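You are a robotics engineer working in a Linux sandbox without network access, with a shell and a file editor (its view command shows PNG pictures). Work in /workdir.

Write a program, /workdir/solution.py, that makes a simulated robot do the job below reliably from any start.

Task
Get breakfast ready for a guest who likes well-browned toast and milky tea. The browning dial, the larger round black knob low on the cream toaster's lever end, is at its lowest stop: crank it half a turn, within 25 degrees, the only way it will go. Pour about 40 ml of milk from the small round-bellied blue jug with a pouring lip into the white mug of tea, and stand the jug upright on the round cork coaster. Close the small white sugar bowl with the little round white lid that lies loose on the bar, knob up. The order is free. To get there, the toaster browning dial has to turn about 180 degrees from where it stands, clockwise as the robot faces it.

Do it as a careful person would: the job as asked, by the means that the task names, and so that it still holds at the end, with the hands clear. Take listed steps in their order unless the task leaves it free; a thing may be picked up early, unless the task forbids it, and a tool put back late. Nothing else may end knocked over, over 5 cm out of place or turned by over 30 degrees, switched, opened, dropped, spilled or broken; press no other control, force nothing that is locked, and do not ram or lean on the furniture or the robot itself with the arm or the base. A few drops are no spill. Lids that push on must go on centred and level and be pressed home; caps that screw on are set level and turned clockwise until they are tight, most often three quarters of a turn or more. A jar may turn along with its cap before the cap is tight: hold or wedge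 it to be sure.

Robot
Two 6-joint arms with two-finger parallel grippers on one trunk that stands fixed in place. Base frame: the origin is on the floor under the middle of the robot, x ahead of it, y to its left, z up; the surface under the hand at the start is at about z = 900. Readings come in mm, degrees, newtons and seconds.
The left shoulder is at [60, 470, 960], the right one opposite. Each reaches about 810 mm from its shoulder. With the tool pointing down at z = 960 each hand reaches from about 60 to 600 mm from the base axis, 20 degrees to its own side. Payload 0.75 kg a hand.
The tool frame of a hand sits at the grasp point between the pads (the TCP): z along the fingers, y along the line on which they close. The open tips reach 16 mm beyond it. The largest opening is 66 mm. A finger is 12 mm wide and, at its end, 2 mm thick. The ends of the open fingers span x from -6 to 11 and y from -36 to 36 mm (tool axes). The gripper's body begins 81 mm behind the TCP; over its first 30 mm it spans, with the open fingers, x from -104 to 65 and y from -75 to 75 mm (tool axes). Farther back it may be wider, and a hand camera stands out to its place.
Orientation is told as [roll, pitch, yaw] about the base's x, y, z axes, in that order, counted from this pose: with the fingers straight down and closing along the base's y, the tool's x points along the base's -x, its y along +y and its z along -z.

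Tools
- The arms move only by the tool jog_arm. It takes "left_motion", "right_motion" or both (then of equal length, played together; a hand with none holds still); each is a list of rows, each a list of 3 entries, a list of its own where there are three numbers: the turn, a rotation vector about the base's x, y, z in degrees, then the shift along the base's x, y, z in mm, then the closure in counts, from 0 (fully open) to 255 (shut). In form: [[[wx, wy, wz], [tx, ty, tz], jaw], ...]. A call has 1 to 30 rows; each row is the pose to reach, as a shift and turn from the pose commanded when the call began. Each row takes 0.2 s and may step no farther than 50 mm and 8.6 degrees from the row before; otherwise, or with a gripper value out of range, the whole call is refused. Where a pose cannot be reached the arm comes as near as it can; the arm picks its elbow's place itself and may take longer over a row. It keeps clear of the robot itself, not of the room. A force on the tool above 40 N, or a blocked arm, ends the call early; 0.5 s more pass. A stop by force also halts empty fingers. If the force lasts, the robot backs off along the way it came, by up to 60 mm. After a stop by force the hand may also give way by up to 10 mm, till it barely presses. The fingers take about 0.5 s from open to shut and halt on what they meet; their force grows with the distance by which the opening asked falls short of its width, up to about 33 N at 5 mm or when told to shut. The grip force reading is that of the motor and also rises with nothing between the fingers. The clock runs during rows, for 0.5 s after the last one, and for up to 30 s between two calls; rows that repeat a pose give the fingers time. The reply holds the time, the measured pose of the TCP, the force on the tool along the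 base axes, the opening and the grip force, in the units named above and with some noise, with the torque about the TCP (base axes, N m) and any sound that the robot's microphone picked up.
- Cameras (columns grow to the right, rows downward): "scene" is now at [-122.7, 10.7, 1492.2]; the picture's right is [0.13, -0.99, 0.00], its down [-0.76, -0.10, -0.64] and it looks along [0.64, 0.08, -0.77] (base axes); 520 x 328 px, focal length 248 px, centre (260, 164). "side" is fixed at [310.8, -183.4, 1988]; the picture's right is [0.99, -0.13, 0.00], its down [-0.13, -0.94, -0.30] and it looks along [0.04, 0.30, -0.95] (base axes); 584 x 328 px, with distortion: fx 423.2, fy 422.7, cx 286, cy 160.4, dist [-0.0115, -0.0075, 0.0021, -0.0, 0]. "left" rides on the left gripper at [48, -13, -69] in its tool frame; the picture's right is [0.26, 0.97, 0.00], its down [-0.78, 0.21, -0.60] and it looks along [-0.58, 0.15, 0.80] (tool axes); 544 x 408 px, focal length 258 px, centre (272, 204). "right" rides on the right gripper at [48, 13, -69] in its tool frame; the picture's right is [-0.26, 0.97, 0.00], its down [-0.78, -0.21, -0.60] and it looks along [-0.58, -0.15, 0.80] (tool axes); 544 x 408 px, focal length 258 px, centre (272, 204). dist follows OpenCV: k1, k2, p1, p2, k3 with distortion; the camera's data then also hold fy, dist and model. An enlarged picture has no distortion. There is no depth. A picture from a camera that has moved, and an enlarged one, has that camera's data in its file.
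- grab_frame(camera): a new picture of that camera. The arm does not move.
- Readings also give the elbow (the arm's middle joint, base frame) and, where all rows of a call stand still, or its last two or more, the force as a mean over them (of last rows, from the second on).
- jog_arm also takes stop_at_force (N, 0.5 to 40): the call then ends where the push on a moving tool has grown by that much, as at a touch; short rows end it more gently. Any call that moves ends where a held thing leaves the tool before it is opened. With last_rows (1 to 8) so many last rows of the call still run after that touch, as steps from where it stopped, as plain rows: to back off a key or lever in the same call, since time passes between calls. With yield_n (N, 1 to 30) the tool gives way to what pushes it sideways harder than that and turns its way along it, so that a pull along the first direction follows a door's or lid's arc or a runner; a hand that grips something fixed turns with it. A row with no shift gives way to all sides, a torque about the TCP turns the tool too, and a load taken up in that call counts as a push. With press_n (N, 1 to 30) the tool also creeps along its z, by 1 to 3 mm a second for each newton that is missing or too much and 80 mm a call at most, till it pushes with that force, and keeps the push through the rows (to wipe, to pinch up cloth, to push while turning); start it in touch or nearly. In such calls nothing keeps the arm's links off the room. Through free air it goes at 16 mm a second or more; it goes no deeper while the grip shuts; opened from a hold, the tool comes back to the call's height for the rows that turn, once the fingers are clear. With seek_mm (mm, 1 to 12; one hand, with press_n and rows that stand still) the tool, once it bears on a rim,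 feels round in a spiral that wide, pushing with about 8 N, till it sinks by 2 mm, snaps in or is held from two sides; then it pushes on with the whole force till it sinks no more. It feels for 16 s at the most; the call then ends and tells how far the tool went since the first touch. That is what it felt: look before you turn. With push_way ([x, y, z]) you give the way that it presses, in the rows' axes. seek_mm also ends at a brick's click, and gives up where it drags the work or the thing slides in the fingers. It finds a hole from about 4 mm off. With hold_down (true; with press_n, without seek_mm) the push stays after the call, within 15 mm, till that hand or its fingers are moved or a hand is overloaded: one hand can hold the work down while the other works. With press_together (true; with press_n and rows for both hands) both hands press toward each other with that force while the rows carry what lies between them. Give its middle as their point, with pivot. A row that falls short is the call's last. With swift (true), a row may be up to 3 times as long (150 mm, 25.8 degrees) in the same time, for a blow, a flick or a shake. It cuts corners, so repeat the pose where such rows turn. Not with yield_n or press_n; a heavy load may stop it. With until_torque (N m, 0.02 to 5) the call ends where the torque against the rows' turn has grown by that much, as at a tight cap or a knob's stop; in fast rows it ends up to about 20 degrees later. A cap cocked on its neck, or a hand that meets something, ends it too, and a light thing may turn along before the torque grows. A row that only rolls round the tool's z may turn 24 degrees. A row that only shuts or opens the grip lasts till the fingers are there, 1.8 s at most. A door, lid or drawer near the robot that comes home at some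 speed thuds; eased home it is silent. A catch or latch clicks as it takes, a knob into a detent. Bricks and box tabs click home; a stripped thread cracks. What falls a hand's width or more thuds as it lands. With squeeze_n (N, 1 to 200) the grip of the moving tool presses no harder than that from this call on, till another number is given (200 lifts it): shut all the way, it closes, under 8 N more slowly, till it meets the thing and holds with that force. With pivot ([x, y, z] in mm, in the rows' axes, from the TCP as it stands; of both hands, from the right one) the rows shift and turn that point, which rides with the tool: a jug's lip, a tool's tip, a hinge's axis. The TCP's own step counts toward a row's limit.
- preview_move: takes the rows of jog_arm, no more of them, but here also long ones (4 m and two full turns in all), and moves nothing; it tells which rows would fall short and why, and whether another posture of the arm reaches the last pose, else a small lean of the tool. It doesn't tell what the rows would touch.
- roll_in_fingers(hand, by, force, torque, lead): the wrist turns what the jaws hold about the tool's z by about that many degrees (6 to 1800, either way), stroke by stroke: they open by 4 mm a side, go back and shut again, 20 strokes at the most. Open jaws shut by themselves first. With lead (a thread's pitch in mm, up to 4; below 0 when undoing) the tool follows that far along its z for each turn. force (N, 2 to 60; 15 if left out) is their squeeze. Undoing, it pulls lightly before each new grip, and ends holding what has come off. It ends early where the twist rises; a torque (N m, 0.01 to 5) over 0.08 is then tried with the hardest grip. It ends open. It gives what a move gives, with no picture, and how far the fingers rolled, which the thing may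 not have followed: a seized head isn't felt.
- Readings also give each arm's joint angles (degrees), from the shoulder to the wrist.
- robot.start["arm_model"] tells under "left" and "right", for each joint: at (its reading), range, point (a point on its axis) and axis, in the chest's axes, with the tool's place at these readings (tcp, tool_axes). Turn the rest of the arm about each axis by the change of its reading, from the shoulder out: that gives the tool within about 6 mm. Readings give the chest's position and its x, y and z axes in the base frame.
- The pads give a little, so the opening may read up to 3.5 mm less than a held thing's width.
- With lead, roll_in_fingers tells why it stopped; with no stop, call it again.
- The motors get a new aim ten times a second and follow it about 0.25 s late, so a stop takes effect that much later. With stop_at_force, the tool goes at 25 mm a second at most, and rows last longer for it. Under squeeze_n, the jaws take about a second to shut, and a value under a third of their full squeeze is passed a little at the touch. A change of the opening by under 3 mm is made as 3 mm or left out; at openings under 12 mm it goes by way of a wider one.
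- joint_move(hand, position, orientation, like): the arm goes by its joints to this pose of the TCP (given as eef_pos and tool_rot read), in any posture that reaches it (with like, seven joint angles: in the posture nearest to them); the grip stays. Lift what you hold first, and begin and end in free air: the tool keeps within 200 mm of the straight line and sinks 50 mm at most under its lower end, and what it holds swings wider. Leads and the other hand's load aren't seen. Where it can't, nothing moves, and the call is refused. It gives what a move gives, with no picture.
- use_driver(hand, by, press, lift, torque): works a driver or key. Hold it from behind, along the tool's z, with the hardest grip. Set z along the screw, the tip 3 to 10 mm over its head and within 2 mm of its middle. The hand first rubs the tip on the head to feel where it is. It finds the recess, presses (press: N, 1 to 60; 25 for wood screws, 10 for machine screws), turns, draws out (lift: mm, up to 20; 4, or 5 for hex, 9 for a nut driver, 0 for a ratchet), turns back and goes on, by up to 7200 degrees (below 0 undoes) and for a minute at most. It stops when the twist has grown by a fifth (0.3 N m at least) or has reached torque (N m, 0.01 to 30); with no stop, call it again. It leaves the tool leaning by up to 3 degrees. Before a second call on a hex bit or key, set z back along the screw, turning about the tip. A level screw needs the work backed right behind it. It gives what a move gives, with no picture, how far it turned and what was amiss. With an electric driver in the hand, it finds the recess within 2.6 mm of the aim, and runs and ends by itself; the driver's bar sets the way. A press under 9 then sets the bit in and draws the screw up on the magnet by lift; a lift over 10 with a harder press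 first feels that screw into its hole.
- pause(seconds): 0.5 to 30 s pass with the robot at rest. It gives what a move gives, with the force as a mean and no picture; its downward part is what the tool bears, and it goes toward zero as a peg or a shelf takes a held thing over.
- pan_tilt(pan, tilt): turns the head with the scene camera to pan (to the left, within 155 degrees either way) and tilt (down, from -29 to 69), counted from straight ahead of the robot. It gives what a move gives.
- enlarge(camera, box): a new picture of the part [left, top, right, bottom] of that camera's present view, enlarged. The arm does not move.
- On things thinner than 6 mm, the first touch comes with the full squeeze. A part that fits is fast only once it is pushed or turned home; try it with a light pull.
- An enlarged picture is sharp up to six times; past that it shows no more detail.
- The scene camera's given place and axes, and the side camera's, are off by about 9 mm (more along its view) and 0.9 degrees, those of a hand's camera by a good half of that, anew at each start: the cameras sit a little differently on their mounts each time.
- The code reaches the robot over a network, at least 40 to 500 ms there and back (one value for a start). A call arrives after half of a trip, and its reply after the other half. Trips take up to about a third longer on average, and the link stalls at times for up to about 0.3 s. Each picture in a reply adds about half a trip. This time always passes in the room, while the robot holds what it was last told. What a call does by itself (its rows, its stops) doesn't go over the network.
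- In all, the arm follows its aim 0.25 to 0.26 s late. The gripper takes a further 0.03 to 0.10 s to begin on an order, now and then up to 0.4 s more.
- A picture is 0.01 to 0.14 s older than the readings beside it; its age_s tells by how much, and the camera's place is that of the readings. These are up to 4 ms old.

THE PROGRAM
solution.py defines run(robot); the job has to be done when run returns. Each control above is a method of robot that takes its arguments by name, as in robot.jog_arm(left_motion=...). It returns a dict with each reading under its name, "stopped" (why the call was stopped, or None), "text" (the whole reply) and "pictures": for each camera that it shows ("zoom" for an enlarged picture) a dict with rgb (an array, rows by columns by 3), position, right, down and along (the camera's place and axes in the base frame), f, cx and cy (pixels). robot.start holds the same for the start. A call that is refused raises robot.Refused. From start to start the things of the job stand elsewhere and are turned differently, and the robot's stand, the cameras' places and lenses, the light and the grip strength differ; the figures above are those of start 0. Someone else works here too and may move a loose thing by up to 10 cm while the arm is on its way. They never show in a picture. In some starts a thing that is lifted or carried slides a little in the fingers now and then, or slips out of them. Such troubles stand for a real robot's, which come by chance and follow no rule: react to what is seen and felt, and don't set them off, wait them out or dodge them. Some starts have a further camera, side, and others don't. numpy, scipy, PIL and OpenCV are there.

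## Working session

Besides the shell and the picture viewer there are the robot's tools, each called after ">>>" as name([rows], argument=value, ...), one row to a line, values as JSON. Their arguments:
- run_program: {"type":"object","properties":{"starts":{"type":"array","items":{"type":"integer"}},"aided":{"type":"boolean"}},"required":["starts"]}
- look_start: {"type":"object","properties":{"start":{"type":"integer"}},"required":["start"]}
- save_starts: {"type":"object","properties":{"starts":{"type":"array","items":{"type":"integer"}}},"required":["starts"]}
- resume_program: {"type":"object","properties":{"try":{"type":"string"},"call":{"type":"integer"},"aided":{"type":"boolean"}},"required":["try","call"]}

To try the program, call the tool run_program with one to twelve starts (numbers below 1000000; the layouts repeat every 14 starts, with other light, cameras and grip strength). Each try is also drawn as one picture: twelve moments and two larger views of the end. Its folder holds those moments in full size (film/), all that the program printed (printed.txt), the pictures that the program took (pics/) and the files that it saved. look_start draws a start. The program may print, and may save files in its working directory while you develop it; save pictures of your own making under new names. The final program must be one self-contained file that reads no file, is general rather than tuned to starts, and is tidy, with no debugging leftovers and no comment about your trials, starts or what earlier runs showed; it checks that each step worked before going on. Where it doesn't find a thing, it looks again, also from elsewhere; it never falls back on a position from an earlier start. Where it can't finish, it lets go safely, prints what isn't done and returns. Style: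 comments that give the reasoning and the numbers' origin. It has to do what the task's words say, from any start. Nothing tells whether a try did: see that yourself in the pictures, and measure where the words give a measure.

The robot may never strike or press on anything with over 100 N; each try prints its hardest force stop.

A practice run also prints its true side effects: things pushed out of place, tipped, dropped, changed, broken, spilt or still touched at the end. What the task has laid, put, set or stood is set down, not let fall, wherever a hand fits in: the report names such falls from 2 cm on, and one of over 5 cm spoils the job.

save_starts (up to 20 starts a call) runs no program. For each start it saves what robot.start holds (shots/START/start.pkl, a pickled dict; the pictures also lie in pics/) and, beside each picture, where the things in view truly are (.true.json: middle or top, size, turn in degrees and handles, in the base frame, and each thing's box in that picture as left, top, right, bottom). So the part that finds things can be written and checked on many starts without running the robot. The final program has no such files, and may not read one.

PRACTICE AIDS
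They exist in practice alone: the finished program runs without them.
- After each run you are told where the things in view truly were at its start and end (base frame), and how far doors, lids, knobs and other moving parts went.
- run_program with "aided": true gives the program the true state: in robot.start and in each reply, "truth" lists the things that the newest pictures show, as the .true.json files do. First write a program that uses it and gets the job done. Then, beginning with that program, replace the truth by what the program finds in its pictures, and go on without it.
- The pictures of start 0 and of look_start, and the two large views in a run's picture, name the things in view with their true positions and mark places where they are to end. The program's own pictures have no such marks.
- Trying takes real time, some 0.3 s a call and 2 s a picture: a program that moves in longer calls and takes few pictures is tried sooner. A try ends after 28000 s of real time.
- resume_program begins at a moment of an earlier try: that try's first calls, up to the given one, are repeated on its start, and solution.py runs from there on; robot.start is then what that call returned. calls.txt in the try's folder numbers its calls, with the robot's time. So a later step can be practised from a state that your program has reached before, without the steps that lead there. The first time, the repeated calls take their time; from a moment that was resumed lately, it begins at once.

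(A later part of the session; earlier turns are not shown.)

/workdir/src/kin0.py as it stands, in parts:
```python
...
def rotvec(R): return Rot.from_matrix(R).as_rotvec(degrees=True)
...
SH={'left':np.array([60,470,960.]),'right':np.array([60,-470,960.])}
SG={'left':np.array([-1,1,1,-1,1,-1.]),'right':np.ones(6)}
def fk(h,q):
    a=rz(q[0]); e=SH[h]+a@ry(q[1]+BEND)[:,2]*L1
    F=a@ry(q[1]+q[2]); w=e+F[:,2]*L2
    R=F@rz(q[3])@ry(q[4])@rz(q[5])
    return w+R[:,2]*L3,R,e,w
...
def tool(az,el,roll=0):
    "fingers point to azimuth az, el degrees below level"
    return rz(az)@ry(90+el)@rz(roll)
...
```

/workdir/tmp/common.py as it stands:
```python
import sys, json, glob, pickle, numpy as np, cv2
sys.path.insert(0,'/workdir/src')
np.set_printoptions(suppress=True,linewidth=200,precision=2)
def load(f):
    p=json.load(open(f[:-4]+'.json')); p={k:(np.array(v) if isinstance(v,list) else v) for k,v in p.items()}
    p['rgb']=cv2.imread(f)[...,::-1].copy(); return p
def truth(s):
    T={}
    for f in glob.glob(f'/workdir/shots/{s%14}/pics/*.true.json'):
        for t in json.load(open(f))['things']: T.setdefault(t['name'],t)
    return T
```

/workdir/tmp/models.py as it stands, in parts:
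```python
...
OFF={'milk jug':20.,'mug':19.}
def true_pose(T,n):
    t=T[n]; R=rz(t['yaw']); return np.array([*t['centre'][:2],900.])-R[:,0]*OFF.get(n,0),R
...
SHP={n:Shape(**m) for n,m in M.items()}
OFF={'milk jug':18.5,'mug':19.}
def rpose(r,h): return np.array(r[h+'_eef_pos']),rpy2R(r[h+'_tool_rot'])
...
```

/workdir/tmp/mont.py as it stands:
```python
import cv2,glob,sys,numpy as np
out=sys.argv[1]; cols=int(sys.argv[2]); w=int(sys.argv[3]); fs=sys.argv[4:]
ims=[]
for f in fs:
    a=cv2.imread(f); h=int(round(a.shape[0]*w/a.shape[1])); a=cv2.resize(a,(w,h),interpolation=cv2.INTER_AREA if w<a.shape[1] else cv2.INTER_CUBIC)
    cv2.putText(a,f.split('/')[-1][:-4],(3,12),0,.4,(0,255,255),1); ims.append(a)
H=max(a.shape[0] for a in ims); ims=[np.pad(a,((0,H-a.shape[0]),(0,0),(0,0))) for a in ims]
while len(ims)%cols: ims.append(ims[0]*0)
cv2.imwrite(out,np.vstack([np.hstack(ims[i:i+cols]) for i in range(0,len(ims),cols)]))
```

View /workdir/start0/pics/000_scene.png

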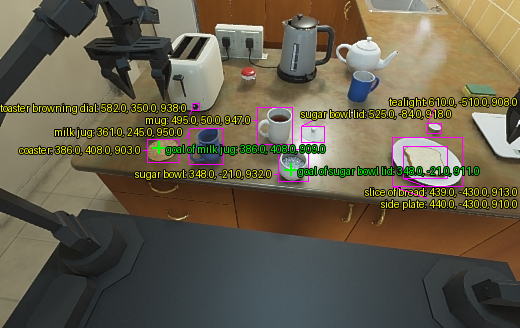

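```bash
cd /workdir; ls runs/005_start0/pics runs/005_start2/pics runs/005_start3/pics runs/005_start5/pics runs/005_start13/pics runs/004_start1/pics | grep -v json | tr '\n' ' '; cat tmp/e3.py; python3 - <<'E'
import sys; sys.path.insert(0,'tmp')
from models import *
for s in range(14):
    T=truth(s)
    o=[]
    for n in ['milk jug','mug','coaster','sugar bowl','sugar bowl lid']:
        t,R=true_pose(T,n); o.append(f"{n[-5:]} {t[0]:.0f},{t[1]:.0f}"+(f" y{T[n]['yaw']:.0f}" if n in OFF else ''))
    d=[k for k in T if 'dial' in k][0]
    print(s,' | '.join(o),'| dial',T[d]['centre'])
print(list(T))
E
```

```text
runs/004_start1/pics: 000_left.png 000_right.png 000_scene.png 000_side.png 005_left.png 006_zoom.png 012_left.png 013_zoom.png 019_left.png 020_zoom.png 026_left.png 027_zoom.png 033_left.png 034_zoom.png 040_left.png 041_zoom.png 051_right.png 052_zoom.png 058_right.png 059_zoom.png 065_right.png 066_zoom.png 073_right.png 074_zoom.png 080_right.png 081_zoom.png  runs/005_start0/pics: 000_left.png 000_right.png 000_scene.png 000_side.png 004_scene.png 005_zoom.png 006_zoom.png 007_zoom.png 008_zoom.png 009_zoom.png 010_zoom.png 011_zoom.png 012_zoom.png 013_zoom.png 015_left.png 017_left.png 021_right.png 023_right.png 029_left.png 035_left.png 041_left.png 047_left.png 053_left.png 061_left.png 071_right.png 077_right.png 083_right.png 089_right.png 095_right.png 101_right.png  runs/005_start13/pics: 000_left.png 000_right.png 000_scene.png 000_side.png 004_scene.png 005_zoom.png 006_zoom.png 007_zoom.png 008_zoom.png 009_zoom.png 010_zoom.png 011_zoom.png 012_zoom.png 014_zoom.png 016_left.png 019_left.png 022_right.png 025_right.png 031_left.png 038_left.png 044_left.png 052_left.png 061_left.png 067_left.png 078_right.png 085_right.png 091_right.png 097_right.png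 103_right.png 110_right.png  runs/005_start2/pics: 000_left.png 000_right.png 000_scene.png 000_side.png 005_scene.png 006_zoom.png 007_zoom.png 008_zoom.png 009_zoom.png 010_zoom.png 011_zoom.png 012_zoom.png 013_zoom.png 014_zoom.png 017_left.png 019_left.png 023_right.png 025_right.png 032_left.png 038_left.png 045_left.png 052_left.png 063_right.png 068_right.png  runs/005_start3/pics: 000_left.png 000_right.png 000_scene.png 000_side.png 004_scene.png 005_zoom.png 006_zoom.png 007_zoom.png 008_zoom.png 009_zoom.png 010_zoom.png 011_zoom.png 012_zoom.png 013_zoom.png 015_left.png 017_left.png 021_right.png 023_right.png 029_left.png 036_left.png 042_left.png 048_left.png 053_left.png 059_left.png 069_right.png 075_right.png 081_right.png 089_right.png 095_right.png 102_right.png  runs/005_start5/pics: 000_left.png 000_right.png 000_scene.png 000_side.png 005_scene.png 006_zoom.png 007_zoom.png 008_zoom.png 009_zoom.png 010_zoom.png 011_zoom.png 012_zoom.png 013_zoom.png 014_zoom.png 016_left.png 019_left.png 022_right.png 025_right.png 031_left.png 037_left.png 042_left.png def run(robot):
    np.set_printoptions(suppress=True,linewidth=200)
    b=Bot(robot); T={t['name']:np.array(t['centre']) for t in robot.start['truth'][::-1]}
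    rng=np.random.default_rng(int(T['mug'][0]))
    try:
        for h,s in (('left',1),('right',-1)): b.joints(h,[280,s*500,1200],DOWN)
        b.call('pan_tilt',pan=0,tilt=42); p=b.grab('scene'); robot.start['pictures']['scene']=p
        for u in (65,195,325):
            b.call('enlarge',camera='scene',box=[u-26,108,u+156,223])
        for n in ('milk jug','mug','sugar bowl','sugar bowl lid','coaster','toaster browning dial'):
            b.zoom('scene',T[n],75); print('scene',n,b.n)
        for h in SH:
            for j in (130,255): b.rows(h,[b.cmd[h]]*3,jaw=j); b.grab(h)
            b.rows(h,[b.cmd[h]]*3,jaw=0)
        for h,names in (('left',['milk jug']*4+['mug']*2),('right',['sugar bowl']*3+['mug']*2+['milk jug'])):
            c,Rc=camrel(b,h)
            for n in names:
                for k in range(300):
                    d=T[n]-SH[h]; az=np.degrees(np.arctan2(d[1],d[0]))
                    R=tool(az+rng.uniform(-70,70),rng.uniform(45,110),rng.choice([0,0,90,-90,180])+rng.uniform(-30,30))
                    a=R@Rc@[0,-.15,1]; a/=np.linalg.norm(a)
                    C=T[n]-a*rng.uniform(190,260); P=C-R@c; q=ik(h,P,R)
                    if q is None or q[4]<25 or abs(q[3])>100 or abs(q[5])>150 or P[2]<1050 or C[2]<1060 or a[2]>-.5: continue
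                    pts=P+np.array([[x,y,z] for x in (-104,65) for y in (-85,85) for z in (-81,-130)]+[[0,0,16]])@R.T
                    D=T['toaster browning dial']
                    if pts[:,2].min()<1025 or pts[:,0].max()>740 or (pts[:,0].max()>D[0]-50 and pts[:,1].max()>D[1]-90 and pts[:,2].min()<1125): continue
                    goto(b,h,P,R,1200); b.grab(h); print(h,n,b.n); break
            goto(b,h,[280,SH[h][1]*1.06,1200],DOWN,1200)
    finally: b.save()
0 k jug 377,235 y147 | mug 503,33 y116 | aster 386,408 |  bowl 348,-21 | l lid 525,-84 | dial [582.0, 350.0, 938.0]
1 k jug 470,160 y-121 | mug 585,-103 y-10 | aster 464,358 |  bowl 457,-187 | l lid 563,-334 | dial [632.0, 250.0, 938.0]
2 k jug 350,-94 y-55 | mug 598,-177 y170 | aster 322,200 |  bowl 339,-270 | l lid 529,-284 | dial [532.0, 150.0, 938.0]
3 k jug 488,44 y36 | mug 466,-110 y30 | aster 350,302 |  bowl 332,-162 | l lid 630,-250 | dial [582.0, 200.0, 938.0]
4 k jug 443,-56 y-145 | mug 658,-154 y-13 | aster 430,264 |  bowl 313,-361 | l lid 511,-360 | dial [532.0, 150.0, 938.0]
5 k jug 414,176 y-90 | mug 570,113 y148 | aster 297,430 |  bowl 483,-42 | l lid 470,-245 | dial [532.0, 350.0, 938.0]
6 k jug 391,201 y-125 | mug 577,76 y-178 | aster 356,388 |  bowl 436,-55 | l lid 450,-212 | dial [582.0, 350.0, 938.0]
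7 k jug 357,73 y40 | mug 616,139 y50 | aster 438,232 |  bowl 373,-68 | l lid 446,-266 | dial [532.0, 350.0, 938.0]
8 k jug 370,-42 y-107 | mug 575,-49 y161 | aster 344,121 |  bowl 455,-224 | l lid 397,-357 | dial [532.0, 250.0, 938.0]
9 k jug 515,66 y-130 | mug 532,-140 y31 | aster 289,221 |  bowl 307,-113 | l lid 447,-310 | dial [532.0, 250.0, 938.0]
10 k jug 311,54 y46 | mug 599,40 y-154 | aster 283,348 |  bowl 315,-133 | l lid 493,-131 | dial [532.0, 250.0, 938.0]
11 k jug 438,65 y-60 | mug 629,-86 y-129 | aster 437,248 |  bowl 349,-187 | l lid 460,-377 | dial [582.0, 200.0, 938.0]
12 k jug 477,201 y-83 | mug 574,-23 y169 | aster 309,135 |  bowl 356,-158 | l lid 499,-306 | dial [532.0, 250.0, 938.0]
13 k jug 297,27 y81 | mug 444,-100 y-121 | aster 339,271 |  bowl 313,-274 | l lid 512,-333 | dial [532.0, 250.0, 938.0]
['sugar bowl lid', 'sugar bowl', 'toaster browning dial', 'milk jug', 'mug', 'coaster', 'slice of bread', 'side plate', 'tealight', 'toaster lever', 'teaspoon']
```

```bash
cd /workdir; cat > tmp/g1.py <<'E'
from models import *
from scipy.spatial import ConvexHull
J=SHP['milk jug']; H=J.grids[1].reshape(-1,3); B=J.grids[0].reshape(-1,3)
def hulls(w,side):
    o=[]
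    for s in (1,-1):
        for part in ([(9,0,16),(9,2,16),(-1,0,16),(-1,2,16),(16,3,-18),(16,16,-18),(20,5,-45),(20,28,-45),(-23,6,-45),(-23,28,-45)],
                     [(16,3,-18),(16,16,-18),(29,5,-37),(29,24,-37),(30,6,-52),(30,26,-52),(-26,7,-55),(-26,30,-55),(10,7,-70),(10,30,-70),(-26,9,-85),(-26,30,-85)]):
            o.append(ConvexHull([(x,s*(w/2+u),z) for x,u,z in part]).equations)
    o.append(ConvexHull([(x,side*y,z) for x in (42,66) for y in (2,27) for z in (-64,-92)]).equations)
    return o
def clear(P,t,R,HU):
    X=(P-t)@R
    return [ (X@e[:,:3].T+e[:,3]).max(1).min() for e in HU]
HU=hulls(66,-1)
for zg in (86,90):
  for e in (25,35,45,55):
    row=[]
    for phi in (0,15,30,40,50,60,120,130,140,160,180):
        R=tool(180+phi,e); t=np.array([0,0,zg])-R@[3,0,2]
        a=tool(180+phi,min(e,38))[:,2]
        c=min(min(clear(H,t-a*d,R,HU)) for d in range(0,70,4)); b=min(min(clear(B,t-a*d,R,HU)) for d in range(0,70,4))
        row.append(f'{phi}:{c:4.1f}/{b:3.1f}')
    print(zg,e,' '.join(row))
E
cd tmp; python3 g1.py
python3 - <<'E'
from models import *
L=pickle.load(open('/workdir/runs/005_start3/log.pkl','rb'))
e=[]
for n,name,k,r,cmd in L:
    for h in SH:
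        q=np.delete(np.array(r[h+'_joint angles']),2)*SG[h]; t,R,_,_=fk(h,q); p,Q=rpose(r,h); e.append(np.r_[t-p,rotvec(R@Q.T)])
print(np.mean(e,0),np.std(e,0),np.abs(e).max(0))
print(L[20][3]['text'])
E
cat e4.py
```

```text
86 25 0: 4.4/2.8 15:11.8/2.8 30: 0.6/2.8 40:-5.6/2.8 50:-8.3/2.8 60:-6.9/1.9 120:-1.0/-1.3 130: 2.8/0.8 140: 6.7/2.8 160:14.2/2.8 180:24.5/2.8
86 35 0:11.9/2.6 15:14.7/2.6 30: 3.1/2.6 40:-1.7/2.6 50:-4.2/2.6 60:-5.5/1.9 120:-0.4/-1.6 130: 2.9/0.9 140: 6.7/2.5 160:14.1/2.6 180:24.5/2.6
86 45 0:20.3/2.8 15:16.6/2.8 30: 6.0/2.8 40: 2.5/2.8 50: 0.2/2.8 60:-2.6/1.7 120: 0.3/-1.5 130: 3.8/0.9 140: 7.3/2.7 160:15.1/2.8 180:24.5/2.8
86 55 0:26.3/2.4 15:16.2/2.4 30: 8.2/2.4 40: 4.6/2.4 50: 1.3/2.4 60:-1.8/1.7 120: 1.0/-1.5 130: 4.6/0.9 140: 8.2/2.4 160:16.0/2.4 180:24.8/2.4
90 25 0: 6.1/2.2 15:12.3/2.2 30: 1.8/2.2 40:-4.0/2.2 50:-5.3/2.1 60:-5.1/0.9 120:-0.4/-1.5 130: 3.9/0.8 140: 7.8/2.2 160:14.9/2.2 180:24.5/2.2
90 35 0:14.2/2.2 15:15.8/2.2 30: 4.5/2.2 40: 0.6/2.2 50:-0.7/2.2 60:-2.0/1.1 120:-0.7/-1.5 130: 3.4/0.8 140: 7.2/2.2 160:14.3/2.2 180:24.5/2.2
90 45 0:23.1/2.3 15:17.2/2.3 30: 8.2/2.3 40: 5.7/2.3 50: 4.0/2.3 60: 0.7/1.3 120:-0.3/-1.5 130: 3.6/0.9 140: 7.0/2.3 160:14.5/2.3 180:24.5/2.3
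90 55 0:27.1/2.6 15:17.1/2.6 30:10.4/2.6 40: 7.0/2.6 50: 4.2/2.6 60: 1.0/1.4 120: 0.6/-1.6 130: 4.3/0.8 140: 7.7/2.6 160:15.4/2.6 180:24.6/2.6
[-0.05  0.02  0.05  0.01  0.03  0.  ] [0.19 0.2  0.23 0.05 0.06 0.07] [0.52 0.57 0.89 0.15 0.19 0.15]
t: 12.2
left_eef_pos: [280.5, 500.7, 1196.9]
left_tool_rot: [-0.2, 0.5, 0.2]
left_force: [3.7, 0.3, 0.1]
left_mean force: [3.18, 0.11, -0.42]
left_moment: [0.1, -0.01, 0.04]
left_width: 65.8
left_gripper_force: 0.0
left_joint angles: [-8.1, -19.4, 0.0, 82.9, 0.1, 117.1, -7.9]
left_elbow: [17.2, 463.9, 1262.8]
right_eef_pos: [280.4, -500.5, 1199.1]
right_tool_rot: [0.0, 0.3, -0.2]
right_force: [1.8, -0.7, -0.2]
right_mean force: [1.13, -0.39, -1.34]
right_moment: [-0.11, 0.03, -0.03]
right_width: 0.0
right_gripper_force: 25.2
right_joint angles: [-7.9, -19.4, 0.0, 82.5, 0.0, 117.3, -7.7]
right_elbow: [17.1, -464.0, 1263.0]
right joints allow a turn about the tool's z of: [180.0, -160.0]
chest position: [0.2, 0.0, 959.9]
chest axes: [[1.0, 0.0, 0.0], [0.0, 1.0, 0.0], [0.0, 0.0, 1.0]]
head pan, tilt: [0.0, 42.1]
def run(robot):
    np.set_printoptions(suppress=True,linewidth=200,precision=2)
    b=Bot(robot); rng=np.random.default_rng(1); D=[]
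    try:
      for h,sg in (('left',1),('right',-1)):
        for P,R in (([300,sg*470,1180],DOWN),([480,sg*100,1160],tool(-sg*20,40))):
            P=np.array(P,float)
            r=b.call('joint_move',hand=h,position=P.tolist(),orientation=R2rpy(R).tolist(),like=(np.insert(ik(h,P,R)*SG[h],2,0)).tolist()); b.cmd[h]=(P,R); q0=ik(h,P,R)
            print('jm',b.last['t'],b.q(h)-q0)
            for k in range(2):
                b.call('pause',seconds=1.5); print('   pause',b.q(h)-q0)
            for a in (2,3,2.5,2,1.5,1,.5,0,-.5,-1,-3,-2.5,-2,-1.5,-1,-.5,0):
                q=q0+a*np.array([1,1,-1,1,1,1]); b.rows(h,[fk(h,q)[:2]]); D.append((h,q,b.q(h)))
                if h=='left': print('  ',a,(b.q(h)-q0)*[1,1,-1,1,1,1])
        for k in range(22):
            for j in range(200):
                R=tool(-sg*rng.uniform(0,70),rng.uniform(20,100),rng.uniform(-60,60)); P=np.array([rng.uniform(250,560),sg*rng.uniform(-100,400),rng.uniform(1190,1260)]); q=ik(h,P,R)
                if q is not None and q[4]>20: break
            b.joints(h,P,R); D.append((h,q,b.q(h)))
            q=q+rng.choice([-3,3],6); b.rows(h,[fk(h,(q+D[-1][1])/2)[:2],fk(h,q)[:2]]); D.append((h,q,b.q(h)))
        b.joints(h,np.array([300,sg*470,1180.]),DOWN); D.append((h,ik(h,*b.cmd[h]),b.q(h)))
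    finally: pickle.dump(D,open('fr.pkl','wb'))
```

```bash
cd /workdir; head -42 runs/006_start3/printed.txt; cat tmp/f1.py | head -30; cd tmp; python3 - <<'E'
from models import *
import matplotlib
E
```

```text
jm 0.9 [-0.   -0.29  1.03  0.1  -0.35  0.3 ]
   pause [-0.   -0.29  0.93  0.1  -0.25  0.3 ]
   pause [-0.1  -0.19  0.83  0.1  -0.25  0.3 ]
   2 [2.   1.81 1.07 1.7  1.75 1.9 ]
   3 [2.7  2.71 1.97 2.9  2.85 2.7 ]
   2.5 [2.7  2.71 1.97 2.6  2.55 2.6 ]
   2 [2.3  2.71 1.97 2.3  2.35 2.4 ]
   1.5 [1.3  2.71 1.57 2.   1.75 1.3 ]
   1 [0.9  2.31 1.17 1.3  1.55 1.1 ]
   0.5 [0.6  1.81 0.47 0.6  0.85 0.5 ]
   0 [-0.2   1.31  0.17  0.5   0.45  0.1 ]
   -0.5 [-0.4   0.71 -0.23 -0.2  -0.05 -0.3 ]
   -1 [-0.9   0.31 -0.93 -0.9  -0.55 -1.1 ]
   -3 [-2.6  -1.79 -2.73 -2.8  -2.35 -2.5 ]
   -2.5 [-2.5  -1.89 -2.93 -2.8  -2.45 -2.3 ]
   -2 [-2.2  -1.89 -2.73 -2.2  -2.15 -2.3 ]
   -1.5 [-1.7  -1.89 -2.43 -1.7  -1.65 -1.5 ]
   -1 [-1.2  -1.19 -1.73 -1.3  -1.05 -1.4 ]
   -0.5 [-0.5  -0.59 -1.03 -0.9  -0.45 -0.5 ]
   0 [-0.    0.01 -0.63 -0.2  -0.05  0.3 ]
jm 21.0 [ 0.09  0.2   0.84 -0.02  0.55 -0.1 ]
   pause [ 0.09  0.2   0.84 -0.12  0.05  0.  ]
   pause [ 0.09  0.3   0.74 -0.12  0.05  0.  ]
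   2 [1.89 2.1  1.06 1.38 2.05 2.  ]
   3 [2.99 3.4  2.36 2.38 3.05 3.3 ]
   2.5 [2.89 3.4  2.46 1.98 3.05 3.2 ]
   2 [2.19 3.4  2.36 1.88 2.75 2.4 ]
   1.5 [1.69 3.4  2.16 1.38 2.25 1.8 ]
   1 [0.99 3.4  0.96 0.98 1.55 0.9 ]
   0.5 [0.59 3.   0.36 0.88 0.85 0.4 ]
   0 [ 0.29  2.4  -0.24 -0.32 -0.05  0.3 ]
   -0.5 [-0.41  2.1  -0.64 -0.42 -0.45 -0.5 ]
   -1 [-0.91  1.6  -1.04 -0.82 -0.75 -1.  ]
   -3 [-2.71 -0.6  -3.54 -2.92 -3.35 -2.8 ]
   -2.5 [-2.61 -0.7  -3.54 -2.82 -2.85 -2.8 ]
   -2 [-2.21 -0.7  -3.04 -2.32 -2.35 -2.3 ]
   -1.5 [-1.71 -0.7  -2.04 -2.02 -1.35 -1.6 ]
   -1 [-1.21 -0.7  -1.94 -1.42 -1.25 -1.2 ]
   -0.5 [-0.61 -0.3  -1.34 -1.12 -0.55 -0.6 ]
   0 [-0.11  0.4  -0.54 -0.82  0.25  0.2 ]
jm 134.3 [ 0.   -0.29  0.93 -0.1  -0.35 -0.1 ]
   pause [ 0.   -0.19  0.63 -0.1  -0.25 -0.1 ]
from models import *
D=[(1,'004_start1',f,n) for f,n in (('006','milk jug'),('013','milk jug'),('020','milk jug'),('041','coaster'),('052','sugar bowl'),('059','sugar bowl'),('066','sugar bowl lid'),('074','sugar bowl lid'),('081','mug'))]
D+=[(0,'002_start0',f'{k+j:03d}',n) for k in (1,7) for j,n in enumerate(('milk jug','mug','sugar bowl','sugar bowl lid','coaster'))]
if __name__=='__main__':
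  import time
  out=[]
  for s,run,f,n in D:
    p=load(f'/workdir/runs/{run}/pics/{f}_zoom.png'); t0,R0=true_pose(truth(s),n); sh=Shape(**M[n]); a=time.time()
    t,R,q,sd=fit(sh,[p],t0,R0,[15,15,15,4,4,4] if s else [15,15,15,1,1,1],reach=(6,5,4,3,2,1.5,1,1),coarse=25)
    print(f,n,t-t0,rotvec(R@R0.T),round(q,2),sd,round(time.time()-a,2)); cv2.imwrite(f'/workdir/tmp/o_{s}{f}.png',draw(p,[(sh,t,R)],2)[...,::-1])Traceback (most recent call last):
  File "<stdin>", line 2, in <module>
ModuleNotFoundError: No module named 'matplotlib'
```

```bash
cd /workdir; python3 tmp/mont.py tmp/a.png 2 780 runs/005_start3/pics/004_scene.png runs/005_start3/pics/005_zoom.png runs/005_start3/pics/006_zoom.png runs/005_start3/pics/007_zoom.png runs/005_start3/pics/009_zoom.png runs/005_start3/pics/013_zoom.png; cat runs/005_start3/pics/009_zoom.json; python3 -c "
import cv2; print(cv2.imread('/workdir/runs/005_start3/pics/009_zoom.png').shape, cv2.imread('/workdir/runs/005_start3/pics/005_zoom.png').shape, cv2.imread('/workdir/runs/004_start1/pics/027_zoom.png').shape)"
```

```text
{"position": [-113.9, 0.1, 1504.7], "right": [0.0004, -1.0, 0.0], "down": [-0.6701, -0.0003, -0.7422], "along": [0.7422, 0.0003, -0.6701], "f": 1767.5, "cx": 41.9, "cy": 134.6, "age_s": 0.038}(328, 520, 3) (328, 520, 3) (408, 544, 3)
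```

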